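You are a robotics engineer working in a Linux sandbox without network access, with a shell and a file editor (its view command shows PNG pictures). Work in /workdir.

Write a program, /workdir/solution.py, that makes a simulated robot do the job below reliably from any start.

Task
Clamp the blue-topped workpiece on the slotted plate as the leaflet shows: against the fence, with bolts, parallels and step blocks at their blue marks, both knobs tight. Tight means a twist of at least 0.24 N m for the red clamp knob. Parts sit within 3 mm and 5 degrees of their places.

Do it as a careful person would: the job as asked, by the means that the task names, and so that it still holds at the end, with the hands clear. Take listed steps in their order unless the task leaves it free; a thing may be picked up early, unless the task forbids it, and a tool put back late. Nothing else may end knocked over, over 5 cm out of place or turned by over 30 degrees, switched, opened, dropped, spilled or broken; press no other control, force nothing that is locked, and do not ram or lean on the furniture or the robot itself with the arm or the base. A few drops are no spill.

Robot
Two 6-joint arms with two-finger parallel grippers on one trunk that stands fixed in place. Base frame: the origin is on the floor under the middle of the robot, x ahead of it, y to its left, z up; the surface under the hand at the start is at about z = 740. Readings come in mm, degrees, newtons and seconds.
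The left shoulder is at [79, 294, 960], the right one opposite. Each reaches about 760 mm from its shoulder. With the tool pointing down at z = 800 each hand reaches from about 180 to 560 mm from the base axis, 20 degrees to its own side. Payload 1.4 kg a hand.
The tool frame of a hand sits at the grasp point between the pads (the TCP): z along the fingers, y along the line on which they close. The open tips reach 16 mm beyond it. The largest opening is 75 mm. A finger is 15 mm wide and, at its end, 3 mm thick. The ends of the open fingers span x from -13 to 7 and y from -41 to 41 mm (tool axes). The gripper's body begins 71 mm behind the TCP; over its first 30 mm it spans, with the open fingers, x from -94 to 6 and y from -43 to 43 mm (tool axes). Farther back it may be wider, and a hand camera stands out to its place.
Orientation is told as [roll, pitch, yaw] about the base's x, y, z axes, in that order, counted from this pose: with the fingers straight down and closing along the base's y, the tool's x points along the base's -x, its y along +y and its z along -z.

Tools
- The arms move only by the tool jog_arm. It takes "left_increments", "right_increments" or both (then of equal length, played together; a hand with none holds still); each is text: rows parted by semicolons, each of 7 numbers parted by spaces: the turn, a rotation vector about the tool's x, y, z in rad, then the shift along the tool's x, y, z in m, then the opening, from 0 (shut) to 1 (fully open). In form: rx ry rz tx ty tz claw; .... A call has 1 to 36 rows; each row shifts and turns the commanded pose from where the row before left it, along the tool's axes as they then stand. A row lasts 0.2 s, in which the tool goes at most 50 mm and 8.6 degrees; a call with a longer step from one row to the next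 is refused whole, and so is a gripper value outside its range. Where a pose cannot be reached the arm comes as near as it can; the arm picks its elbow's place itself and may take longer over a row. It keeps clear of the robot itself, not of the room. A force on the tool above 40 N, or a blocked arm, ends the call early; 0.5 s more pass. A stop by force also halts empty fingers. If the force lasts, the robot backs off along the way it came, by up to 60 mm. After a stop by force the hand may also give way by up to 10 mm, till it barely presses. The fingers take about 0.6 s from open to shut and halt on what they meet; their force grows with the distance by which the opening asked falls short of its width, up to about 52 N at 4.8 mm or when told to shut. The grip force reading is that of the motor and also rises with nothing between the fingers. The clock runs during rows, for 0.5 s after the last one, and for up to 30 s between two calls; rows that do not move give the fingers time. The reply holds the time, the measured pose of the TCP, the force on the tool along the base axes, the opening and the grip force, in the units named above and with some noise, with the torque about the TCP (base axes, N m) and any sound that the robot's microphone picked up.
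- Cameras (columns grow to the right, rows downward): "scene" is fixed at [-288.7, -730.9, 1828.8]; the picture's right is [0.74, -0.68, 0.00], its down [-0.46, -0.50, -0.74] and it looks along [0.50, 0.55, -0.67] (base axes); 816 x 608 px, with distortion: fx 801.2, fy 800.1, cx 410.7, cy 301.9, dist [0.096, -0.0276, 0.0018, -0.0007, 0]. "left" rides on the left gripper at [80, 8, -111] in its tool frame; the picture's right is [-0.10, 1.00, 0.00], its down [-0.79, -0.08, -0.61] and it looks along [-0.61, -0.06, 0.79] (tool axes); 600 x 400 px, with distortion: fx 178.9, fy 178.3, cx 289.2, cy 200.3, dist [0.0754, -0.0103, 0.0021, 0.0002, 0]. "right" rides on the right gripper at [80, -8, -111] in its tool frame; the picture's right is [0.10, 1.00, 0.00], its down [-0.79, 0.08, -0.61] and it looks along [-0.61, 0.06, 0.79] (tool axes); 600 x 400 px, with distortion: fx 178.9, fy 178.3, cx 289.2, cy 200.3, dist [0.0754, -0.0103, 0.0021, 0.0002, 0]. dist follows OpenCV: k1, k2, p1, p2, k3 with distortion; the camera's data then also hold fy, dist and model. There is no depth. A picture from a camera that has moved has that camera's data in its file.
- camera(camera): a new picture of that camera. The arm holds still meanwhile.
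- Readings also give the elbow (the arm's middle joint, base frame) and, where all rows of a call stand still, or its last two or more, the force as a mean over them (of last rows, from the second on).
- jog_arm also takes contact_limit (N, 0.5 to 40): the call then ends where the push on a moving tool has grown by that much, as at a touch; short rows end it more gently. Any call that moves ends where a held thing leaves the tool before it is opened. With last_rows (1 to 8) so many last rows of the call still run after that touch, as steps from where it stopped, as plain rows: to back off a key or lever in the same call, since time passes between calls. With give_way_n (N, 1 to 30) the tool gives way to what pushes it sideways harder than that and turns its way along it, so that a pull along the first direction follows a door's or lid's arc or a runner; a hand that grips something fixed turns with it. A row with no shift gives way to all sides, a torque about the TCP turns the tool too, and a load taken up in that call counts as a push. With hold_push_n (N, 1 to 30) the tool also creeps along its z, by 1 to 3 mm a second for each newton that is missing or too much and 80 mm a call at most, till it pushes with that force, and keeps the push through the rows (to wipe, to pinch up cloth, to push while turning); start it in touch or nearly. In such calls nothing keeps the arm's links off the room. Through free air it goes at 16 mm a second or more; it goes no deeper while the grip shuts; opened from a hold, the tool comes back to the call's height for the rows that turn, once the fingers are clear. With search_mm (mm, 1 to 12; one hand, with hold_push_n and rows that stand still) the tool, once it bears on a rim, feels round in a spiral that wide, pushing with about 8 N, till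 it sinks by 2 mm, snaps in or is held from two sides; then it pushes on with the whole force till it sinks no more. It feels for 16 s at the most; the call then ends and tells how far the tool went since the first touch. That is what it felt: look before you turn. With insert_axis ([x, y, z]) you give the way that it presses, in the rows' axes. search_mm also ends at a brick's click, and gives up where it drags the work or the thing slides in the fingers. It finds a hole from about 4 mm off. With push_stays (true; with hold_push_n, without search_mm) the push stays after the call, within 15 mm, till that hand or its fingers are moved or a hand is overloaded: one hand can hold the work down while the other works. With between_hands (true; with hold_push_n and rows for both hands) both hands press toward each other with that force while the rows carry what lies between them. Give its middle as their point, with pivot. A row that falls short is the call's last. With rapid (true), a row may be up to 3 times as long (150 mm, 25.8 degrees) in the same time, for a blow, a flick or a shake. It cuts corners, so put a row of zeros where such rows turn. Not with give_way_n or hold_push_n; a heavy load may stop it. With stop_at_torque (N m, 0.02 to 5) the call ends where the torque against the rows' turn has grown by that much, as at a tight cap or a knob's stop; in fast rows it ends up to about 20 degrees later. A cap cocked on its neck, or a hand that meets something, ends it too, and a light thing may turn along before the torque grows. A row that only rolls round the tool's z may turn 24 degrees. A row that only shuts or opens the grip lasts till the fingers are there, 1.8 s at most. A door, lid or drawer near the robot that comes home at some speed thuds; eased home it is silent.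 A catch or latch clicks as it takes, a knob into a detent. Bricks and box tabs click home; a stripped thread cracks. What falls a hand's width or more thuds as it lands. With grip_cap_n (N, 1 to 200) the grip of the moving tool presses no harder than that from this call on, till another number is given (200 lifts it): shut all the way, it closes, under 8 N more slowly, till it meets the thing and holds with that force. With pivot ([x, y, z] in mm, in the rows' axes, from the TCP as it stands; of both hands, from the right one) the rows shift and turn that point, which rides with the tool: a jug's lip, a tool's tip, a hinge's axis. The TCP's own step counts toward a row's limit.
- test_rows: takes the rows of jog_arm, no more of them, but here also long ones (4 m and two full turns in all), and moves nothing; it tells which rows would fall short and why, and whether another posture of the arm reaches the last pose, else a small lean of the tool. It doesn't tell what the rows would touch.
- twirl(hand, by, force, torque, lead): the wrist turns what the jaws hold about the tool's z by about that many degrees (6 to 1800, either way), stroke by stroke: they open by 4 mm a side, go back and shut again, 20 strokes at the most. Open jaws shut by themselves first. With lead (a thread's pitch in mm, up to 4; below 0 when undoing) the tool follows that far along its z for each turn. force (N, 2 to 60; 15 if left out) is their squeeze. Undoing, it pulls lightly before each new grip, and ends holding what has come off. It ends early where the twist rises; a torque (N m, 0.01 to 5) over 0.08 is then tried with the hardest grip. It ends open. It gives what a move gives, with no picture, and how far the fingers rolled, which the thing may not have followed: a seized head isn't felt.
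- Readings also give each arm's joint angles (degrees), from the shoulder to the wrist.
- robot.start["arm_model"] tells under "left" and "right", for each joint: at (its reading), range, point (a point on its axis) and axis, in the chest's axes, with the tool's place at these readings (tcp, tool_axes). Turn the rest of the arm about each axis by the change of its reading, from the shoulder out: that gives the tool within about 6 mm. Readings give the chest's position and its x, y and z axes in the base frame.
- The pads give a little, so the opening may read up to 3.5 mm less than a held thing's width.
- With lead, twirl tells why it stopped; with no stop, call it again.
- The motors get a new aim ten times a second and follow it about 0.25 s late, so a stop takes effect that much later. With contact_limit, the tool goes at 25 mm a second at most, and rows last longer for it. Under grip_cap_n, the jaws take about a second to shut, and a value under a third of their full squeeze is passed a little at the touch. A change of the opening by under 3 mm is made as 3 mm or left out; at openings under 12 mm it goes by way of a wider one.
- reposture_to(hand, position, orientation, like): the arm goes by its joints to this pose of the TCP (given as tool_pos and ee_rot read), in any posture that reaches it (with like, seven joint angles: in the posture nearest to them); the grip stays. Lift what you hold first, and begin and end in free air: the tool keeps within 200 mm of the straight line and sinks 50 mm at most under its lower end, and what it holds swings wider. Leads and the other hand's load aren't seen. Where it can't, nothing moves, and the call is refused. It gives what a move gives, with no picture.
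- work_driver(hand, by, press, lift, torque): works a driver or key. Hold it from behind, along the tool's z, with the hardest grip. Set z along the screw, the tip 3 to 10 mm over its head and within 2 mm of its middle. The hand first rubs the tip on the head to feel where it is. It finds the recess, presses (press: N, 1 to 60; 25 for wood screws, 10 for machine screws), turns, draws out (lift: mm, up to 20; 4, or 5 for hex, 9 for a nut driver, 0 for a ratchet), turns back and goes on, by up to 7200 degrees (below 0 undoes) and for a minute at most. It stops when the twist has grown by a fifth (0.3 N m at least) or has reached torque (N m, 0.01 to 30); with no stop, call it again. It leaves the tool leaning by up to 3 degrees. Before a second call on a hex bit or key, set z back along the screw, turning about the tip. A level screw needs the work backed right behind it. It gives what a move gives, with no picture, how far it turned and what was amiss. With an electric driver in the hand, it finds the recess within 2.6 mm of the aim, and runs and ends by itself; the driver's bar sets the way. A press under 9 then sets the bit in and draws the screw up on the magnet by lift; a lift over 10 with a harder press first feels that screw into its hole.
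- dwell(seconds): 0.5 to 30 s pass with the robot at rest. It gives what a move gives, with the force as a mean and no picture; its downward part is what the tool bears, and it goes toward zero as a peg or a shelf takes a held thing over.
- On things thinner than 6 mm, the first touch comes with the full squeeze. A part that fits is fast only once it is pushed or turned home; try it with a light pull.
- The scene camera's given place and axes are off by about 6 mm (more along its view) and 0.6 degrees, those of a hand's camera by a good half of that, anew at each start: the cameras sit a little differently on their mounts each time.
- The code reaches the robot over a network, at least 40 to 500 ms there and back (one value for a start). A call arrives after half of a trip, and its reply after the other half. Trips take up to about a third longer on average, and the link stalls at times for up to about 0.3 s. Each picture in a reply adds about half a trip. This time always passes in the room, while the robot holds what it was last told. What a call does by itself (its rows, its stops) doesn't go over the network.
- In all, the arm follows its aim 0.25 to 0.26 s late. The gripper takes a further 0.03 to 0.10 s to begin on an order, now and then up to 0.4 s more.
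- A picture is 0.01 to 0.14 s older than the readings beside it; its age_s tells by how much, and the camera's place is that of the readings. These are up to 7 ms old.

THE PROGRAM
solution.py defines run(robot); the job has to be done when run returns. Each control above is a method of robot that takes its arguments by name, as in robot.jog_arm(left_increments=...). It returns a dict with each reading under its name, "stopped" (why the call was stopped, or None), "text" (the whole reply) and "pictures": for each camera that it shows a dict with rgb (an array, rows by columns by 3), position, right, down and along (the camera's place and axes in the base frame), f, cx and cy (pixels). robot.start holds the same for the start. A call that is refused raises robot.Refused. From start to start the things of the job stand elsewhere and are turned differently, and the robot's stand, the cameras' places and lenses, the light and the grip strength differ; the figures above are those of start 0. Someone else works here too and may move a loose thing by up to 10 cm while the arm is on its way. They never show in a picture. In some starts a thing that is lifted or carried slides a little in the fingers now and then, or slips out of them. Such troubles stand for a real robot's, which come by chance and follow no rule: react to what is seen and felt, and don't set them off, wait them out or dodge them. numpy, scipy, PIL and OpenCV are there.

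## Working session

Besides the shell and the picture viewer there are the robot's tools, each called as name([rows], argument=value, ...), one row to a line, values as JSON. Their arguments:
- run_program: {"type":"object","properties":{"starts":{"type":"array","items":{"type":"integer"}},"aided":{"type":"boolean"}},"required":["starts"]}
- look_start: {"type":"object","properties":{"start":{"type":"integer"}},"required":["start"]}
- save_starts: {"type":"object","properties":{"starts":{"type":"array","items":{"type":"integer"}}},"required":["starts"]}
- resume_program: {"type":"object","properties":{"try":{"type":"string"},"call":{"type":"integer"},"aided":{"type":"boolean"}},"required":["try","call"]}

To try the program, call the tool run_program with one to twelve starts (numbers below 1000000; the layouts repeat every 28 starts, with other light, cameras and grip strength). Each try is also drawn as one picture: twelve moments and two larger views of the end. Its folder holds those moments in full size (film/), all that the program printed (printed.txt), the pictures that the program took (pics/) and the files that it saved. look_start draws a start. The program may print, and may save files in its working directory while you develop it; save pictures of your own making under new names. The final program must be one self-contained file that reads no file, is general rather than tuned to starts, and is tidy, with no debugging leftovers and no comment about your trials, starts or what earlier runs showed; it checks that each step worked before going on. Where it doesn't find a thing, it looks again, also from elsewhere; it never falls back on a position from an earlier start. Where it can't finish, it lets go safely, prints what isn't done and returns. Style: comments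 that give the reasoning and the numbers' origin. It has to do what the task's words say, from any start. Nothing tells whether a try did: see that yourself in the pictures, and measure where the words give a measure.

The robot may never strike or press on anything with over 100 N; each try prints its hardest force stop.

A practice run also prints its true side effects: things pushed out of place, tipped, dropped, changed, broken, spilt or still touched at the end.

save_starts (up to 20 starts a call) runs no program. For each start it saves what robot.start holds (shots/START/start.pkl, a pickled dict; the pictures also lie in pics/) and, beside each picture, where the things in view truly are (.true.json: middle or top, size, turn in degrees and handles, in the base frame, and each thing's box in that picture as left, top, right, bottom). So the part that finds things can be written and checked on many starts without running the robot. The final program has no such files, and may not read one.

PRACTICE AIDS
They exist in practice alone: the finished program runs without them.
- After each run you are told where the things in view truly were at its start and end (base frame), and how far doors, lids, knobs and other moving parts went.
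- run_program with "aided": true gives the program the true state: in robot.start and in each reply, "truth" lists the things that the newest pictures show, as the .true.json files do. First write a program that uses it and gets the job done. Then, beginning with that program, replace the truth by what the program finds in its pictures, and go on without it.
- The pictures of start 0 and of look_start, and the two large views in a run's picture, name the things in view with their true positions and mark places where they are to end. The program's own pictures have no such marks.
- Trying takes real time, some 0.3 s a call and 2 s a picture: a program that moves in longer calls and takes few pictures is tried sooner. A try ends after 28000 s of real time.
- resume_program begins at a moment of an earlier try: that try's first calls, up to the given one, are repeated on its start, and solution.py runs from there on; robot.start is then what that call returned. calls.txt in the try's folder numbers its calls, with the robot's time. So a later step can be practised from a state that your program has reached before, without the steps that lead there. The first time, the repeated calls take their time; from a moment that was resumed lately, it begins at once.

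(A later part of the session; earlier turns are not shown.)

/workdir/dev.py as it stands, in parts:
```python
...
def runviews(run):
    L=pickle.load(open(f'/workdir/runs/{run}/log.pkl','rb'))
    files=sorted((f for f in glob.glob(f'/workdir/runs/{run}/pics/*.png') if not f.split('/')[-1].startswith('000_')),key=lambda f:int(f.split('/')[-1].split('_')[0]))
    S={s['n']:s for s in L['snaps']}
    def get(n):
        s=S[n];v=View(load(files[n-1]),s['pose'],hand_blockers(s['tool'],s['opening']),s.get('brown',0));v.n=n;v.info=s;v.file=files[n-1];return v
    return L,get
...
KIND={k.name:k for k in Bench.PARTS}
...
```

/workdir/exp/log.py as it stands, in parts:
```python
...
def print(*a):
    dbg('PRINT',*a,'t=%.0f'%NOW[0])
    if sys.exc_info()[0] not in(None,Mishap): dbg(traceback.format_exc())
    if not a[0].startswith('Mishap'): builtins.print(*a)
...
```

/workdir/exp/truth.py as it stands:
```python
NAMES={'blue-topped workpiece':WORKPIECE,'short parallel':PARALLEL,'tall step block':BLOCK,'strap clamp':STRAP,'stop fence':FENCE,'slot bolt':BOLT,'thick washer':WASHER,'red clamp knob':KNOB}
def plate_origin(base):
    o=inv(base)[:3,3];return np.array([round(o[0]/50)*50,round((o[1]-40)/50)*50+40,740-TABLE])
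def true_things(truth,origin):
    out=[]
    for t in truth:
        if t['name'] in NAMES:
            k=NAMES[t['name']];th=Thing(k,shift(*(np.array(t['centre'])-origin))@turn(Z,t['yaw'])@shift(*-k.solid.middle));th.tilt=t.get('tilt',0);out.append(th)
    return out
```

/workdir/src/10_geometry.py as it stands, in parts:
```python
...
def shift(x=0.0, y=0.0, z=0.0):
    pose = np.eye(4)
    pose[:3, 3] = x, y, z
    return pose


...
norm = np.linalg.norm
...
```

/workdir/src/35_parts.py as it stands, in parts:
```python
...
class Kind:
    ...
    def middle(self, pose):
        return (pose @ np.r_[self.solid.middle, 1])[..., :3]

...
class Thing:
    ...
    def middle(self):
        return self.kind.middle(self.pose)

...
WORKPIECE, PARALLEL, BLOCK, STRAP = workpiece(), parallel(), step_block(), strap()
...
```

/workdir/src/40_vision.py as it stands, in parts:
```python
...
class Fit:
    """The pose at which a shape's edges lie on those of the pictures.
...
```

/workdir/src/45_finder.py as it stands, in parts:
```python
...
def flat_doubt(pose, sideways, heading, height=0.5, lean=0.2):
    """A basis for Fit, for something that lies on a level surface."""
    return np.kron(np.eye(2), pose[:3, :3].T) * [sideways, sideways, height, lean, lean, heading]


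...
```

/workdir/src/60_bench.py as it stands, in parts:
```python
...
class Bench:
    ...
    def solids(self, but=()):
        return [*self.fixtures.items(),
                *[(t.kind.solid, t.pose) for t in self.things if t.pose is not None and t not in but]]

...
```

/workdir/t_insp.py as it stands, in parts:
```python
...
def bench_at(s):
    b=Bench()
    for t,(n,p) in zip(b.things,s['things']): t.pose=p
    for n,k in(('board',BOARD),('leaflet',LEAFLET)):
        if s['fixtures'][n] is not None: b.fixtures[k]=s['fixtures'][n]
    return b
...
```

```bash
cd /workdir && export OMP_NUM_THREADS=1; cat > t_loose.py <<'E'
from t_insp import *
out={}
for run in sorted(glob.glob('runs/041_*')):
    run=run[5:];L,get=runviews(run);prev=None
    for s in L['snaps']:
        if s['load'] not in('parallel','workpiece','step block','strap'): prev=None;continue
        lp=s['tool']@s['hold']
        if abs(lp[0,3])>40 or abs(lp[1,3])>100: prev=None;continue
        if prev: continue
        prev=1;v=get(s['n']);b=bench_at(s)
        for t in b.things:
            if t.pose is None or t.kind not in(PARALLEL,WORKPIECE,BLOCK) or abs(t.middle[0])>16 or abs(t.middle[1])>85: continue
            if t.kind is PARALLEL and s['load'] not in('parallel','workpiece'): continue
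            oth=b.solids([t])+[(KIND[s['load']].solid,lp)]
            f=Fit([v],t.kind.solid,t.pose,flat_doubt(t.pose,1,.5,.2),oth)
            # what an absent part would score: the same pose, shifted into the free
            g=[Fit([v],t.kind.solid,p,flat_doubt(p,1,.5,.2),oth).support for p in (shift(-25,9)@t.pose,shift(9,-11)@t.pose)]
            out.setdefault((s['load'],t.kind.name),[]).append((f.count,f.support,max(g),norm(v.eye-t.middle)))
for k,r in out.items():
    r=np.array(r);r2=r[r[:,0]>=30]
    print(k,len(r),'n>=30:',len(r2),'count',np.percentile(r[:,0],[0,10,50]),'support',np.sort(r2[:,1])[:6],np.median(r2[:,1]),'wrong',np.percentile(r2[:,2],[50,90,100]))
E
python t_loose.py
```

```text
('parallel', 'parallel') 14 n>=30: 14 count [44.  60.  65.5] support [0.27 0.43 0.45 0.45 0.53 0.53] 0.5592999027219343 wrong [0.36 0.48 0.54]
('workpiece', 'parallel') 24 n>=30: 16 count [ 0.  0. 60.] support [0.23 0.35 0.45 0.49 0.53 0.55] 0.6597424504680398 wrong [0.42 0.53 0.64]
('step block', 'workpiece') 35 n>=30: 35 count [108. 142. 208.] support [0.49 0.51 0.52 0.56 0.57 0.58] 0.675015226114467 wrong [0.24 0.34 0.38]
('step block', 'step block') 19 n>=30: 14 count [ 0.  0. 60.] support [0.34 0.38 0.44 0.5  0.54 0.56] 0.6177445302769295 wrong [0.28 0.38 0.4 ]
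('strap', 'workpiece') 27 n>=30: 27 count [33. 46. 81.] support [0.51 0.51 0.51 0.51 0.55 0.56] 0.6465234650736957 wrong [0.26 0.4  0.46]
('strap', 'step block') 54 n>=30: 25 count [ 0.   0.  27.5] support [0.41 0.41 0.44 0.45 0.49 0.5 ] 0.644444330725694 wrong [0.17 0.47 0.97]
```

```bash
cd /workdir && export OMP_NUM_THREADS=1; for s in 89 93 103; do echo "== $s"; grep -vE "^     (load|grip|settle)|^    snap|   wind|!! send" runs/041_start$s/dbg.txt | grep -B32 -A4 "does not show" | grep -vE "see_load|approach" | cut -c1-175; done
```

```text
== 89
  feel_load (2.0 -77.5 0.1 yaw -90.4 tilt 0.4) err [-0.1  0.4 -0.4] yaw -0
  touch_down off 2.1 (2.0 -77.5 0.1 yaw -90.4 tilt 0.4) aim (0.0 -78.2 0.0 yaw -90.0 tilt 0.0)
  feel_load (-0.7 -78.2 -0.0 yaw -90.0 tilt 0.0) err [ 0.3 -0.2 -0.5] yaw -0
  touch_down off 0.7 (-0.7 -78.2 -0.0 yaw -90.0 tilt 0.0) aim (0.0 -78.2 0.0 yaw -90.0 tilt 0.0)
     sight c=0.68 s=0.69 n=132
   track step block (-0.8 -78.1 -0.0 yaw -90.0 tilt 0.0) moved [ 0.1 -0.3 -0.  -0.   0.  -0. ] err [ 0.2 -0.1  0.5] yaw -0
  review step block (-0.6 -78.0 -0.2 yaw -89.6 tilt 0.1) err [ 0.4 -0.1  0.3] yaw 0
DONE step block -1 (-0.6 -78.0 -0.2 yaw -89.6 tilt 0.1) call 814 t=1184 cpu 99
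STEP step block 1
   sightings step block [218, 219] 0.84+0.57 [163. 203.  -8.] | 0.64+0.15 [168. 211. -25.] | 0.38+0.16 [182. 204. -15.]
   sightings strap [218, 219] 0.54+0.24 [169. 214. -26.] | 0.33+0.18 [159. 217.   3.] | 0.21+0.12 [187. 220. -20.]
  inspect step block (162.6 202.9 -30.1 yaw 60.4 tilt 0.0) err [0.6 1.9 0.4] yaw 0 cpu 102
 pick step block left cost 5.6 w 27 tilt 37 q [  6.  70.  46.  32.  73. -19.] hold [  14.   -9.   36. -106. -106.   36.] to (0.0 78.2 0.0 yaw 90.0 tilt 0.0)
     sight c=0.79 s=0.53 n=152
   track step block (162.7 201.1 -30.3 yaw 62.0 tilt 0.1) moved [-1.6 -1.  -0.2 -0.  -0.1  1.6] err [0.6 0.  0.2] yaw 2
     sight c=0.80 s=0.64 n=152
   track step block (163.1 200.8 -30.5 yaw 62.3 tilt 0.1) moved [-0.  -0.5 -0.2 -0.  -0.   0.2] err [ 1.  -0.2 -0. ] yaw 2
  feel_load (0.3 78.5 0.2 yaw 90.0 tilt 0.5) err [ 1.1  0.5 -0.3] yaw 0 T1
  touch_down off 0.4 (0.3 78.5 0.2 yaw 90.0 tilt 0.5) aim (0.0 78.2 0.0 yaw 90.0 tilt 0.0)
     sight c=0.62 s=0.46 n=130
   track step block (-1.6 78.2 -0.0 yaw 90.8 tilt 0.0) moved [-0.1  1.8 -0.   0.  -0.   0.8] err [-0.5  0.2  0.5] yaw 1
  review step block (-1.1 78.2 -0.0 yaw 88.9 tilt 0.1) err [-0.1  0.1  0.5] yaw -1
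PRINT Mishap: a step block does not show in its place. t=1249
   sightings step block [231, 232] 0.52+0.38 [-1. 78. 22.] | 0.32+0.33 [-2. 85.  6.]
   sightings strap [231, 232] 0.34+0.15 [ 9. 82. 15.] | 0.18+0.22 [-10.  67.  13.] | 0.21+0.12 [ 1. 78. 36.]
  inspect step block (-1.0 78.1 -0.4 yaw 89.3 tilt 0.1) err [0.  0.1 0.1] yaw -1 cpu 107
  review step block (-1.0 78.1 -0.4 yaw 89.3 tilt 0.2) err [-0.   0.   0.1] yaw -1
== 93
     sight c=0.48 s=0.33 n=151
   track step block (253.4 271.6 -30.2 yaw 66.6 tilt 0.0) moved [ 0.   2.8 -0.2 -0.   0.   0.4] err [-3.6  2.6  0.3] yaw -0
     sight c=0.40 s=0.31 n=149
   track step block (251.5 273.1 -30.5 yaw 66.9 tilt 0.0) moved [ 0.6  2.3 -0.4 -0.  -0.   0.3] err [-5.4  4.1 -0. ] yaw -0
  feel_load (4.6 77.0 0.3 yaw 90.0 tilt 0.4) err [-0.4  0.8 -0.2] yaw 2 T1
  touch_down off 4.7 (4.6 77.0 0.3 yaw 90.0 tilt 0.4) aim (0.0 78.2 0.0 yaw 90.0 tilt 0.0)
  feel_load (-8.5 79.4 0.1 yaw 89.6 tilt 0.4) err [-9.3  2.4 -0.4] yaw 2 T1
  touch_down off 8.6 (-8.5 79.4 0.1 yaw 89.6 tilt 0.4) aim (0.0 78.2 0.0 yaw 90.0 tilt 0.0)
  feel_load (-16.8 79.7 0.2 yaw 90.3 tilt 0.7) err [-28.1   2.7  -0.3] yaw 1 T1
  touch_down off 16.9 (-16.8 79.7 0.2 yaw 90.3 tilt 0.7) aim (0.0 78.2 0.0 yaw 90.0 tilt 0.0)
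  feel_load (-4.4 76.4 0.8 yaw 90.0 tilt 1.8) err [-34.4   1.2  -0.8] yaw 3 T3
  touch_down off 4.7 (-4.4 76.4 0.8 yaw 90.0 tilt 1.8) aim (0.0 78.2 0.0 yaw 90.0 tilt 0.0)
     sight c=0.55 s=0.41 n=148
   track step block (-2.0 73.8 0.1 yaw 89.7 tilt 0.0) moved [-2.6 -2.5  0.1 -0.  -0.  -0.3] err [-32.   -1.2   0.6] yaw 2
  review step block (-2.2 68.9 0.2 yaw 90.1 tilt 0.1) err [-32.2  -6.1   0.7] yaw 2
PRINT Mishap: a step block does not show in its place. t=1182
   sightings step block [194, 195] 0.67+0.56 [31. 75. 23.] | 0.49+0.34 [46. 79. 18.] | 0.46+0.30 [35. 96. 19.] | 0.01+0.23 [-2. 68. 23.]
   sightings strap [194, 195] 0.34+0.18 [45. 81.  4.] | 0.35+0.21 [27. 66. 13.]
  inspect step block (30.6 75.3 0.0 yaw 87.9 tilt 0.1) err [0.6 0.3 0.5] yaw -0 cpu 96
   sightings step block [196, 197] 0.65+0.50 [31. 75. 22.] | 0.39+0.24 [26. 79.  5.] | 0.46+0.17 [31. 95. 15.]
== 103
     sight c=0.41 s=0.60 n=107
   track step block (267.6 256.0 -30.0 yaw 29.4 tilt 0.0) moved [-0.3 -1.9  0.  -0.  -0.  -0.2] err [ 0.6 -0.   0.5] yaw -1
     sight c=0.35 s=0.65 n=107
   track step block (267.3 255.9 -30.3 yaw 29.1 tilt 0.0) moved [-0.3  0.1 -0.3 -0.   0.  -0.4] err [ 0.2 -0.1  0.2] yaw -1
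  feel_load (-0.7 77.5 0.6 yaw 90.2 tilt 1.5) err [-4.9  0.9  0.1] yaw -1
  touch_down off 1.0 (-0.7 77.5 0.6 yaw 90.2 tilt 1.5) aim (0.0 78.2 0.0 yaw 90.0 tilt 0.0)
  feel_load (-9.0 75.8 1.0 yaw 90.5 tilt 2.2) err [-16.5  -1.5   0.5] yaw -0 T1
  touch_down off 9.3 (-9.0 75.8 1.0 yaw 90.5 tilt 2.2) aim (0.0 78.2 0.0 yaw 90.0 tilt 0.0)
  feel_load (5.1 75.8 2.0 yaw 90.3 tilt 1.0) err [-16.2  -1.    1.5] yaw -1 T1
  touch_down off 5.6 (5.1 75.8 2.0 yaw 90.3 tilt 1.0) aim (0.0 78.2 0.0 yaw 90.0 tilt 0.0)
  feel_load (-13.5 77.7 0.5 yaw 89.9 tilt 1.2) err [-32.9   1.    0. ] yaw -1 T1
  touch_down off 13.5 (-13.5 77.7 0.5 yaw 89.9 tilt 1.2) aim (0.0 78.2 0.0 yaw 90.0 tilt 0.0)
     sight c=0.45 s=0.21 n=130
   track step block (-9.3 77.6 0.1 yaw 90.4 tilt 0.0) moved [-0.9 -4.6  0.1 -0.  -0.   0.4] err [-28.3   0.5   0.6] yaw -1
  review step block (-6.5 79.7 0.1 yaw 90.5 tilt 0.0) err [-25.5   2.6   0.6] yaw -0
PRINT Mishap: a step block does not show in its place. t=1189
   sightings step block [222, 223] 0.29+0.30 [26. 52.  6.] | 0.29+0.19 [18. 64. 23.] | 0.01+0.17 [-7. 78. 24.]
  inspect step block None  cpu 111
   sightings step block [224, 225] 0.73+0.67 [19. 77. 22.] | 0.58+0.52 [18. 94. 13.] | -0.01+0.10 [ 1. 75. 20.]
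   sightings strap [224, 225] 0.35+0.20 [14. 88.  3.] | 0.33+0.24 [19. 76. 35.] | 0.27+0.22 [ 8. 86. 19.]
```

```bash
cd /workdir && wc -l src/*.py && ls runs | tail -5
```

```text
   124 src/10_geometry.py
   126 src/20_solids.py
    93 src/30_models.py
   272 src/35_parts.py
   167 src/40_vision.py
   256 src/45_finder.py
   328 src/50_arm.py
   121 src/60_bench.py
   201 src/70_rig.py
   166 src/75_scout.py
   179 src/80_planner.py
   297 src/85_handler.py
   102 src/87_winder.py
   244 src/90_job.py
  2676 total
041_start88
041_start89
041_start90
041_start93
041_start96
```

```bash
cd /workdir && cat src/35_parts.py src/45_finder.py
```

```text
# ---------------------------------------------------------------- colours
# Pictures are compared with the table's brown: `red` and `blue` are the logarithms of these
# channels over the green one, `light` is that of green, and all three are zero on the table.
# Each paint tells from 0 to 1 how well a colour fits; the ramps lie between the measured
# colours of table and parts.

def log_colour(rgb):
    r, g, b = np.moveaxis(np.log(rgb + 4), -1, 0)
    return np.stack([r - g, b - g, g], -1)


def ramp(value, low, high):
    return ((value - low) / (high - low)).clip(0, 1)


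def grey(red, blue, light):
    return ramp(blue - red, 0.12, 0.3) * ramp(blue, 0.7, 0.45) * ramp(red, -0.5, -0.38)


def black(red, blue, light):
    shade = ramp(light, -0.7, -1.0) * ramp(red, 0.3, 0.15) * ramp(red, -0.5, -0.38)
    return np.maximum(grey(red, blue, light) * ramp(light, 0.3, -0.1), shade)


def steel(red, blue, light):
    return grey(red, blue, light) * ramp(light, -0.25, 0.05)


def bright_steel(red, blue, light):
    return steel(red, blue, light) * ramp(blue - red, 0.24, 0.36)


def blue_or_steel(red, blue, light):
    return np.maximum(ramp(blue, 0.35, 0.6), 0.7 * steel(red, blue, light))


def knob_red(red, blue, light):
    return ramp(red, 0.2, 0.45)


def fence_green(red, blue, light):
    return ramp(red, -0.3, -0.42) * ramp(blue, 0.4, 0.25)


def not_table(red, blue, light):
    return ramp(np.hypot(red, blue) + ramp(abs(light), 0.8, 1.2), 0.14, 0.24)


# ---------------------------------------------------------------- the parts
# A part's frame has its origin in the middle of its foot and z up, as it is built in.
# All sizes were measured in close pictures.

def turns(count):
    return turn(Z, np.arange(count) * 360 / count)


class Pinch:
    """Two opposite faces: `frame` lies midway with y across them, `faces` are (x0, x1, z0, z1)."""

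    def __init__(self, frame, width, *faces):
        self.frame, self.width, self.faces = frame, width, np.array(faces, float)


class Kind:
    """What all parts of one sort share.

    `symmetry` lists the poses that leave it the same and `rests` its other stable attitudes.
    `painted` are the pieces that show in its `paint`; bare steel mirrors the table in its
    sides, so where none are given only the face that lies uppermost counts. `shiny` are bright
    pieces that tell its ends apart. `faces`, if given, are the only directions from which it
    shows enough edges to be measured.
    """

    def __init__(self, name, solid, paint, painted, symmetry, rests, pinches, shiny=(), faces=None):
        self.name, self.solid, self.paint, self.painted = name, solid, paint, painted
        self.symmetry, self.pinches, self.shiny, self.faces = symmetry, pinches, shiny, faces
        self.round = len(symmetry) >= 8  # its turn about its own axis does not matter
        self.skin = solid.skin(4)
        self.rests = [self.set_down(rest) for rest in [np.eye(4)] + rests]

    def set_down(self, attitude):
        """The attitude with its lowest point at z = 0 and its middle over the origin."""
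        x, y, _ = apply(attitude, self.solid.middle[None])[0]
        return shift(-x, -y, -self.solid.lowest(attitude)) @ attitude

    def levelled(self, pose):
        """The pose turned about its middle into the nearest stable attitude, and by what angle."""
        ups = (np.array(self.rests)[:, None] @ self.symmetry)[..., Z, :3].reshape(-1, 3)
        up = ups[(ups @ pose[Z, :3]).argmax()]
        angle = np.degrees(np.arccos(min(up @ pose[Z, :3], 1)))
        tilt = twist(np.r_[0, 0, 0, angle * unit(np.cross(up, pose[Z, :3]))])
        return pose @ about(self.solid.middle, tilt), angle

    def patch(self, pose):
        if self.painted:
            return self.painted
        height = apply(pose, self.solid.corners)[:, 2]
        return [self.solid.corners[height > np.median(height)]]

    def middle(self, pose):
        return (pose @ np.r_[self.solid.middle, 1])[..., :3]

    def gap(self, pose, other):
        """The least twist, about the part's middle, from `pose` to `other` or its equals."""
        centre = shift(*self.solid.middle)
        gaps = untwist(inv(pose @ centre) @ other @ self.symmetry @ centre)
        return gaps[norm(gaps, axis=1).argmin()] * [1, 1, 1, 1, 1, not self.round]

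    def matches(self, pose, others):
        """How many of the other poses are much the same as `pose`."""
        return sum(norm(self.gap(pose, other)) < 8 for other in others)


class Thing:
    def __init__(self, kind, pose=None):
        self.kind, self.pose = kind, pose  # no pose: it is not found, or it is in a hand
        self.goal = None  # where it is to be built in, once that is settled
        self.last_known = None  # its pose when it was last seen clearly or handled
        self.not_at = []  # the poses at which it has been missed

    @property
    def middle(self):
        return self.kind.middle(self.pose)

    def near_goal(self):
        return (self.pose is not None and self.goal is not None
                and norm((self.middle - self.kind.middle(self.goal))[:2]) < 15)

    def error(self):
        """How far it is off its goal, in mm or in twice as many degrees."""
        gap = self.kind.gap(self.pose, self.goal)
        return max(norm(gap[:3]), norm(gap[3:]) / 2)

    def nearly_placed(self):
        """Whether it stands on the right support, the right way round, and just needs shifting."""
        return self.near_goal() and self.error() < 8 and abs(self.middle - self.kind.middle(self.goal))[Z] < 2.5

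    def overlaps(self, other):
        """Whether another part, as it was sighted, would reach well into this one."""
        depth = self.kind.solid.distance(apply(inv(self.pose) @ other.pose, other.kind.skin))
        return (depth < -2).mean() > 0.04 or norm(self.middle - other.middle) < 9


ACROSS_X, ACROSS_Y, ACROSS_Z = turn(Z, 90), np.eye(4), turn(X, 90)
WHITE = np.array([0.33, 0.33, 0.33])


def workpiece():
    marks = Marks().add(circle(1, 20, sides=4) @ [[29.2, 24.2, 0], [-29.2, 24.2, 0], [0, 0, 1]],
                        (-0.5, -0.5, 1), closed=True)
    for line in ([(-27, 0, 20), (27, 0, 20)], [(0, -22, 20), (0, 22, 20)]):
        marks.add(line, (0.5, 0.5, 0), stroke=True)
    return Kind("workpiece", Solid(box(-30, 30, -25, 25, 0, 20), marks=marks), blue_or_steel, None,
                turns(2), [turn(X, 90), turn(Y, 90), turn(X, 180)],
                [Pinch(ACROSS_Y, 50, (-30, 30, 0, 20)), Pinch(ACROSS_X, 60, (-25, 25, 0, 20)),
                 Pinch(shift(z=10) @ ACROSS_Z, 20, (-30, 30, -25, 25))])


def parallel():
    over = shift(z=16) @ turn(X, 180)
    return Kind("parallel", Solid(box(-5, 5, -35, 35, 0, 16)), steel, None,
                np.vstack([turns(2), turns(2) @ over]), [turn(Y, 90)],
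                [Pinch(ACROSS_X, 10, (-35, 35, 0, 16)), Pinch(ACROSS_Y, 70, (-5, 5, 0, 16)),
                 Pinch(shift(z=8) @ ACROSS_Z, 16, (-5, 5, -35, 35))])


def step_block():
    steps = [(9 * i - 22.5, 22.5, 9 * i, 9 * i + 9) for i in range(5)]
    slabs = [box(x0, x1, -12.5, 12.5, z0, z1) for x0, x1, z0, z1 in steps]
    lengthwise = [Pinch(shift((x0 + x1) / 2) @ ACROSS_X, x1 - x0, (-12.5, 12.5, z0, z1))
                  for x0, x1, z0, z1 in steps[2:]]
    return Kind("step block", Solid(*slabs), black, slabs, turns(1),
                [turn(X, 90), turn(X, -90), turn(Y, -135)], [Pinch(ACROSS_Y, 25, *steps), *lengthwise],
                faces=unit(np.array([(-1, 0, 1), (0, 1, 0), (0, -1, 0)])))


def strap():
    nose = np.vstack([box(-35, -21, -12, 12, 0, 5), box(-27, -21, -12, 12, 10, 10)])
    pieces = [nose, box(5, 35, -12, 12, 0, 10), box(-21, 5, 4.75, 12, 0, 10),
              box(-21, 5, -12, -4.75, 0, 10)]
    return Kind("strap", Solid(*pieces), black, pieces, turns(1),
                [turn(X, 180), turn(X, 90), turn(X, -90), turn(Y, 90)],
                [Pinch(ACROSS_Y, 24, (-30, 35, 0, 10)), Pinch(ACROSS_X, 70, (-12, 12, 0, 5)),
                 Pinch(shift(z=5) @ ACROSS_Z, 10, (5, 35, -12, 12))])


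def fence():
    body = box(-28, 28, -7, 7, 10, 38)
    pins = [np.vstack([circle(2.6, 0, x, sides=12), rod(3.9, 1.5, 10, x, sides=12)])
            for x in (-PIN_Y, PIN_Y)]
    return Kind("fence", Solid(body, *pins), fence_green, [body], turns(2),
                [turn(X, 90), turn(Y, 90), turn(X, 180)],
                [Pinch(ACROSS_Y, 14, (-28, 28, 10, 38)), Pinch(ACROSS_X, 56, (-7, 7, 10, 38))], pins)


def bolt():
    head = box(-11, 11, -8.5, 8.5, 0, 5.5)
    shank = np.vstack([rod(4, 5.5, 77, sides=12), circle(3, 78, sides=12)])
    thread = Marks(1.5).add(circle(4.1, 48, sides=12), WHITE, closed=True)
    return Kind("bolt", Solid(head, shank, marks=thread), black, [head, rod(4, 5.5, 48)], turns(2),
                [turn(X, 93.6), turn(Y, 95.6)],
                [Pinch(frame, 8, (-3, 3, 15, 72)) for frame in turns(8)[:4]], [rod(4, 48, 78)])


def washer():
    hole = Marks(1.5).add(circle(4.5, 4), closed=True).add(circle(4.5, 0), closed=True)
    over = shift(z=4) @ turn(X, 180)
    return Kind("washer", Solid(rod(11, 0, 4, sides=24), marks=hole), bright_steel, None,
                np.vstack([turns(24), turns(24) @ over]), [], [Pinch(ACROSS_Y, 22, (-4, 4, 0, 4))])


def knob():
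    half = np.array([(16, 0.6), (15.1, 2.2), (12.9, 5.35)])
    outline = np.vstack([half * signs for signs in grid([1, -1], [1, -1])])
    pair = np.vstack([np.c_[outline * scale, np.full(len(outline), z)]
                      for scale, z in ((1, 8), (1, 18.5), (0.91, 20))])
    lobes = list(apply(turns(8)[:4], pair))
    marks = Marks(1.5).add(circle(7, 20), (0, 0.5, 0.5), closed=True)
    marks.add(circle(4, 20), -WHITE, closed=True).add(circle(4, 0), WHITE, closed=True)
    flat = turn(Z, 22.5)
    return Kind("knob", Solid(*lobes, rod(9, 0, 8), marks=marks), knob_red, lobes, turns(8),
                [turn(X, 180), turn(X, 90) @ flat, turn(X, 49) @ flat],
                [Pinch(flat, 29.8, (-6, 6, 8, 18.5)), Pinch(ACROSS_Y, 31.5, (-5, 5, 8, 18.5))])


def bearing_cap():
    """Another job's part, which is easily taken for the fence."""
    body, holes = box(-28, 28, -8.5, 8.5, 0, 12), Marks(1.5)
    for x in (-20, 20):
        holes.add(circle(3, 12, x, sides=12), -WHITE, closed=True)
    return Kind("bearing cap", Solid(body, marks=holes), fence_green, [body], turns(2), [], [])


WORKPIECE, PARALLEL, BLOCK, STRAP = workpiece(), parallel(), step_block(), strap()
FENCE, BOLT, WASHER, KNOB, CAP = fence(), bolt(), washer(), knob(), bearing_cap()
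# Turned thus onto its back, a step block looks just as it does standing.
ON_BACK = about(np.array([0, 0, 22.5]), turn(Y, 45) @ turn(X, 180) @ turn(Y, -45))


# ---------------------------------------------------------------- fixtures

def kit_board():
    """The wooden board with sockets for the bolts, sleeves, and pegs for the washers."""
    pieces = [box(-150, 150, -62, 62, 0, 8)]
    for side in (1, -1):
        for wall in (box(-13.3, -9.3, -16, 16, 8, 20), box(-9.3, 9.3, -16, -12, 8, 20)):
            pieces += list(apply(shift(110, 34 * side) @ turns(2), wall))
        pieces += [rod(8.5, 8, 20, 35, 18 * side, 8), rod(7, 8, 17, -40, 34 * side, 8)]
    return Solid(*pieces)


def slotted_plate():
    half = [box(-70, 70, RIM_Y, 142, SLOT_FLOOR, 0), box(RIM_X, 70, -RIM_Y, RIM_Y, SLOT_FLOOR, 0),
            box(SLOT_HALF, RIM_X, -LAND_END, LAND_END, SLOT_FLOOR, 0),
            box(-17, 17, 142, 172, TABLE, -10)]  # the last is the tab that holds it to the table
    return Solid(box(-70, 70, -142, 142, TABLE, SLOT_FLOOR),
                 *[piece for original in half for piece in apply(turns(2), original)])


BOARD = kit_board()
BOARD_PLACES = {BOLT: [shift(110, y, 8) @ turn(Z, 90) for y in (34, -34)],
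                WASHER: [shift(-40, y, 17) for y in (34, -34)]}
# The leaflet leans back by 30 degrees on a wedge; it is given 6 mm to spare.
LEAFLET = Solid(np.vstack([box(-6, 175, -224, 224, 0, 0), box(150, 175, -224, 224, 275, 275)]))
# Until the bench is surveyed, the hands keep out of the room in which the leaflet may stand,
# and above the bolts, which are the tallest parts.
LEAFLET_ZONE = Solid(LEAFLET.corners * [1, 1.3, 1] + [175, -20, TABLE])
TALL_ZONE = Solid(box(TABLE_FRONT, 330, TABLE_RIGHT, TABLE_LEFT, TABLE, TABLE + 86))
BEAM = Solid(box(-150, 152, -410, 410, 780, 862))  # it carries the arms; base frame
PLATE = slotted_plate()


# ---------------------------------------------------------------- finding things

def level_grid(x, y, cell, height):
    x, y = np.meshgrid(np.arange(*x, cell), np.arange(*y, cell), indexing="ij")
    return np.stack([x, y, np.full(x.shape, height)], -1).astype(float)


def mosaic(views, points, paint, others=()):
    """Mean paint at a sheet of points, the nearer views weighing more, and the total weight."""
    total, weight = np.zeros((2,) + points.shape[:2], np.float32)
    for view in views:
        distance = norm(points - view.eye, axis=-1)
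        near = distance[::2, ::2] < 480  # every other cell will do for what is hidden
        near[near] = view.sees(points[::2, ::2][near], others)
        near = cv2.resize(np.uint8(near), distance.shape[::-1], interpolation=cv2.INTER_NEAREST)
        share = near * (200 / distance) ** 2
        total += share * view.painted(points, paint)
        weight += share
    return total / np.maximum(weight, 1e-6), weight


def pattern_poses(image, points, pattern, headings):
    """For each heading the pose where a flat pattern(x, y) best fits the image; best first."""
    cell = points[1, 0, 0] - points[0, 0, 0]
    sheet = level_grid((-240, 241), (-240, 241), cell, 0)
    found = []
    for heading in headings:
        x, y, _ = np.moveaxis(apply(turn(Z, -heading), sheet), -1, 0)
        match = cv2.filter2D(image, -1, pattern(x, y).astype(np.float32),
                             borderType=cv2.BORDER_CONSTANT)
        best = np.unravel_index(match.argmax(), match.shape)
        found.append((match[best], shift(*points[best]) @ turn(Z, heading)))
    return [pose for _, pose in sorted(found, key=lambda item: -item[0])]


def plate_guesses(view):
    """Likely poses of the plate, from its pattern of red slots and pockets in a bright frame."""
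    def pattern(x, y):
        x, y = abs(x), abs(y)
        sunk = (y > LAND_END) | (x < SLOT_HALF) | (abs(x - SLOT_PITCH) < SLOT_HALF)
        return (2.5 * (sunk & (x < RIM_X) & (y < RIM_Y))
                - ((x < RIM_X + RIM_WIDTH) & (y < RIM_Y + RIM_WIDTH)))

    points = level_grid((-260, 300), (-400, 400), 2.5, 0)
    vivid, weight = mosaic([view], points, lambda red, blue, light: abs(red))
    vivid = np.where(weight > 0, vivid - np.median(vivid[weight > 0]), 0).clip(-0.3, 0.3)
    return pattern_poses(vivid, points, pattern, range(-24, 25, 4))[:4]


def table_brown(views):
    """The table's colour in a camera, from the strip that runs round the plate."""
    points = level_grid((-160, 190), (-200, 300), 8, TABLE).reshape(-1, 3)
    colours = [view.colours(view.project(points[view.sees(points, [(PLATE, np.eye(4))])])[None])[0]
               for view in views]
    return np.median(log_colour(np.vstack(colours)), 0)


def flat_doubt(pose, sideways, heading, height=0.5, lean=0.2):
    """A basis for Fit, for something that lies on a level surface."""
    return np.kron(np.eye(2), pose[:3, :3].T) * [sideways, sideways, height, lean, lean, heading]


def best_fit(views, shape, guesses, basis):
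    fits = [Fit(views, shape, guess, basis) for guess in guesses]
    return max(fits, key=lambda fit: fit.support * min(fit.count, 300))


def pale_outline(views, height, margin, headings):
    """The pose of something paler than the table; margin(x, y) is the distance outside its edge."""
    def pattern(x, y):
        distance = margin(x, y)
        return -np.sign(distance) * (abs(distance) < 9)

    points = level_grid((TABLE_FRONT, 300), (TABLE_RIGHT, TABLE_LEFT), 3, height)
    light, weight = mosaic(views, points, lambda red, blue, light: light, [(PLATE, np.eye(4))])
    seen = (weight > 0).astype(np.float32)
    around = cv2.GaussianBlur(light, (0, 0), 4) / (cv2.GaussianBlur(seen, (0, 0), 4) + 1e-6)
    # Clipping lets a long faint edge count for more than a short glaring one.
    return pattern_poses(seen * (light - around).clip(-0.08, 0.08), points, pattern, headings)[0]


def find_board(views):
    best = pale_outline(views, TABLE + 8, lambda x, y: np.maximum(abs(x) - 150, abs(y) - 62),
                        range(-90, 90, 3)) @ shift(z=-8)
    return best_fit(views, BOARD, best @ turns(2), flat_doubt(best, 3, 1.5))


def find_leaflet(views):
    """The leaflet's pose, from the foot of its 436 mm wide sheet."""
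    return pale_outline(views, TABLE, lambda x, y: np.where(x < 15, np.maximum(-x, abs(y) - 218), 99),
                        range(-12, 13))


def stencil(pieces, size):
    """The cells that convex pieces (corners counted in cells from the middle) cover, and a band
    round them."""
    inside = np.zeros((size, size), np.uint8)
    for piece in pieces:
        corners = ((piece + size // 2) * 16).astype(np.int32)
        cv2.fillConvexPoly(inside, cv2.convexHull(corners), 1, shift=4)
    band = cv2.dilate(inside, np.ones((7, 7), np.uint8)) - inside
    return inside.astype(np.float32), band.astype(np.float32)


def template(inside, band):
    return inside / (inside.sum() + 1) - band / (band.sum() + 1)


class Window:
    """How much of a paint one view shows on a small screen that stands at `centre` and faces it."""

    SIZE = 72

    def __init__(self, view, centre, half, paint, others):
        self.eye, self.centre, self.cell = view.eye, centre, 2 * half / self.SIZE
        self.ahead = unit(centre - view.eye)
        right = unit(np.cross(view.pose[:3, 1], self.ahead))
        self.axes = np.array([right, np.cross(self.ahead, right)])
        steps = (np.indices((self.SIZE,) * 2)[::-1].transpose(1, 2, 0) - self.SIZE // 2) * self.cell
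        points = centre + steps @ self.axes
        # Only what is well in front of the screen can hide the part.
        nearer = points[::2, ::2].reshape(-1, 3)
        nearer = nearer + 0.4 * half * unit(view.eye - nearer)
        coarse = view.sees(nearer, others).reshape(self.SIZE // 2, -1)
        self.open = np.kron(coarse, np.ones((2, 2))).astype(np.float32)
        self.paint = view.painted(points, paint)

    def silhouette(self, pieces, pose):
        rays = [apply(pose, piece) - self.eye for piece in pieces]
        scale = norm(self.centre - self.eye) / self.cell
        return stencil([scale * r @ self.axes.T / (r @ self.ahead)[:, None] for r in rays], self.SIZE)

    def contrast(self, pieces, pose):
        """Paint inside the silhouette less paint around it, and the share that is in sight."""
        inside, band = self.silhouette(pieces, pose)
        seen = [(area * self.open).sum() + 1 for area in (inside, band)]
        means = [(area * self.open * self.paint).sum() / n for area, n in zip((inside, band), seen)]
        return means[0] - means[1], (seen[0] - 1) / (inside.sum() + 1)

    def slide(self, pieces, pose):
        """The best contrast within 10 cells of the pose, and the pose moved there on its level."""
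        image = np.pad(self.open * (self.paint - 0.3), 10)
        match = cv2.matchTemplate(image, template(*self.silhouette(pieces, pose)), cv2.TM_CCORR)
        _, score, _, best = cv2.minMaxLoc(match)
        ray = self.centre - self.eye + (np.array(best) - 10) * self.cell @ self.axes
        moved = self.eye + ray * (self.centre - self.eye)[2] / min(ray[2], -1) - self.centre
        return score, shift(*moved) @ pose


class Sighting:
    """A guess at a part's pose, refined and scored in the views that show it best."""

    def __init__(self, views, kind, guess, basis, others, odds=0.0):
        self.views = views = closest_views(views, kind.middle(guess), others)
        # The guess may be turned about the part's middle rather than about its foot.
        swing = np.cross(kind.solid.middle, np.radians(basis[3:]), axisb=0, axisc=0)
        self.fit = Fit(views, kind.solid, guess, basis + np.vstack([swing, 0 * swing]), others)
        self.kind, self.pose, self.middle = kind, self.fit.pose, kind.middle(self.fit.pose)
        self.contrast = paint_contrast(views, kind.patch(self.pose), kind.paint, self.pose, others)
        if kind.shiny:
            self.contrast += 0.5 * paint_contrast(views, kind.shiny, bright_steel, self.pose, others)
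        # Most parts stand upright, so other attitudes must be clearly better to win; most of all
        # one that leans with nothing known to lean on, or whose sides hardly show.
        if kind.levelled(self.pose)[1] > 6:
            gap = min(solid.distance(apply(inv(pose) @ self.pose, kind.skin)).min() for solid, pose in others)
            odds -= (0.1 if gap < 6 else 0.19) + 0.12 * (kind.painted is None)
        elif (self.pose @ kind.symmetry)[:, Z, Z].max() < 0.9:
            odds -= 0.08
        self.score = self.contrast + self.fit.support + odds


def closest_views(views, point, others, count=3):
    around = point + 8 * np.vstack([np.eye(3), -np.eye(2, 3)])
    ranked = sorted((norm(view.eye - point) / view.sees(around, others).mean().clip(1e-3), i)
                    for i, view in enumerate(views))
    return [views[i] for cost, i in ranked[:count] if cost < min(600, 2.2 * ranked[0][0])]


def paint_contrast(views, patch, paint, pose, others):
    corners = apply(pose, np.vstack(patch))
    half = 1.2 * norm(corners - corners.mean(0), axis=1).max() + 6
    results = [Window(view, corners.mean(0), half, paint, others).contrast(patch, pose)
               for view in views]
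    return sum(c * share for c, share in results) / max(sum(share for _, share in results), 0.6)


def crowding(views, kind, pose, others):
    """The share of the table round a part that is covered by unknown things."""
    reach = kind.solid.radius + 14
    points = level_grid((-reach, reach), (-reach, reach), 3, TABLE) + kind.middle(pose) * [1, 1, 0]
    gap = norm(points[:, :, None, :2] - apply(pose, kind.skin)[::3, :2], axis=-1).min(-1)
    covered, weight = mosaic(views, points, not_table, [*others, (kind.solid, pose)])
    ring = (gap > 5) & (gap < 14) & (weight > 0)
    return (covered[ring].sum() + 5) / (ring.sum() + 25)


def paint_spots(views, paint, patch, attitudes, points, others, count):
    """Places on a sheet of points where the paint looks like the patch does from above."""
    image, weight = mosaic(views, points, paint, others)
    image = np.where(weight > 0, image, 0.3).astype(np.float32)
    cell = points[1, 0, 0] - points[0, 0, 0]
    outlines = [[apply(pose, piece)[:, 1::-1] / cell for piece in patch] for pose in attitudes]
    match = np.max([cv2.filter2D(image, -1, template(*stencil(o, 45))) for o in outlines], 0)
    # Tall parts smear when views are merged, so a plain blot of their size counts as well.
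    width = np.ptp(np.vstack(outlines[0]), axis=0).min()
    match += cv2.GaussianBlur(image, (0, 0), width / 3) - cv2.GaussianBlur(image, (0, 0), 1.5 * width)
    peak = (match >= cv2.dilate(match, np.ones((15, 15), np.uint8))) & (match > 0.2)
    peak &= cv2.erode(np.uint8(weight > 0), np.ones((3, 3), np.uint8)) > 0
    return points[peak][np.argsort(-match[peak])[:count]]


def pose_guesses(views, kind, ground, others, spots):
    """Poses on the sheet of points `ground` whose silhouettes fit the kind's paint; best first."""
    guesses = []
    for rest in kind.rests:
        patch = kind.patch(rest)
        offset = apply(rest, np.vstack(patch)).mean(0)
        alike = (rest @ kind.symmetry @ inv(rest))[:, 2, 2] > 0.99
        attitudes = turn(Z, np.arange(0, 360 / alike.sum(), 9)) @ shift(*-offset) @ rest
        sheet = ground + [0, 0, offset[2]]
        for spot in paint_spots(views, kind.paint, patch, attitudes, sheet, others, spots):
            for view in closest_views(views, spot, others, 1):
                window = Window(view, spot, 1.2 * kind.solid.radius + 8, kind.paint, others)
                slid = [window.slide(patch, pose) for pose in shift(*spot) @ attitudes]
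                scores, poses = map(np.array, zip(*slid))
                scores *= (scores >= np.roll(scores, 1)) & (scores >= np.roll(scores, -1))
                for i in np.argsort(-scores)[:min(2, (scores > 0.25).sum())]:
                    near = closest_views(views, kind.middle(poses[i]), others)
                    guesses.append((paint_contrast(near, patch, kind.paint, poses[i], others), poses[i]))
    return [pose for _, pose in sorted(guesses, key=lambda guess: -guess[0])]


def find(views, kind, ground, others, spots, expected=(), seats=()):
    """Sightings of parts of a kind, each at a place of its own; the best first.

    `expected` are poses from earlier sightings, `seats` those that a socket or peg prescribes.
    """
    guesses = [*expected, *pose_guesses(views, kind, ground, others, spots)[:6 + spots]]
    found = [Sighting(views, kind, pose, flat_doubt(pose, 2.5, 4, 2), others) for pose in guesses]
    for pose in [s.pose for s in sorted(found, key=lambda s: -s.score)[:4]]:
        # A part may also lean on something, or lie higher.
        free = Sighting(views, kind, pose, flat_doubt(pose, 3, 4, 4, 9), others)
        level, lean = kind.levelled(free.pose)
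        found += [Sighting(views, kind, level, flat_doubt(level, 2, 2, 2), others)] + [free] * int(lean > 6)
        # A knob's silhouette hardly tells which way its lobes point.
        if kind is KNOB:
            found += [Sighting(views, kind, turned, flat_doubt(turned, 2.5, 4, 2), others)
                      for turned in pose @ turn(Z, [-15, 15] if abs(pose[Z, Z]) > 0.99 else [22.5])]
    found += [Sighting(views, kind, pose, flat_doubt(pose, 1.5, 1, 1), others, 0.25) for pose in seats]
    apart = []
    for sighting in sorted(found, key=lambda sighting: -sighting.score):
        if all(norm(sighting.middle - other.middle) > 16 for other in apart):
            apart.append(sighting)
    return apart
```

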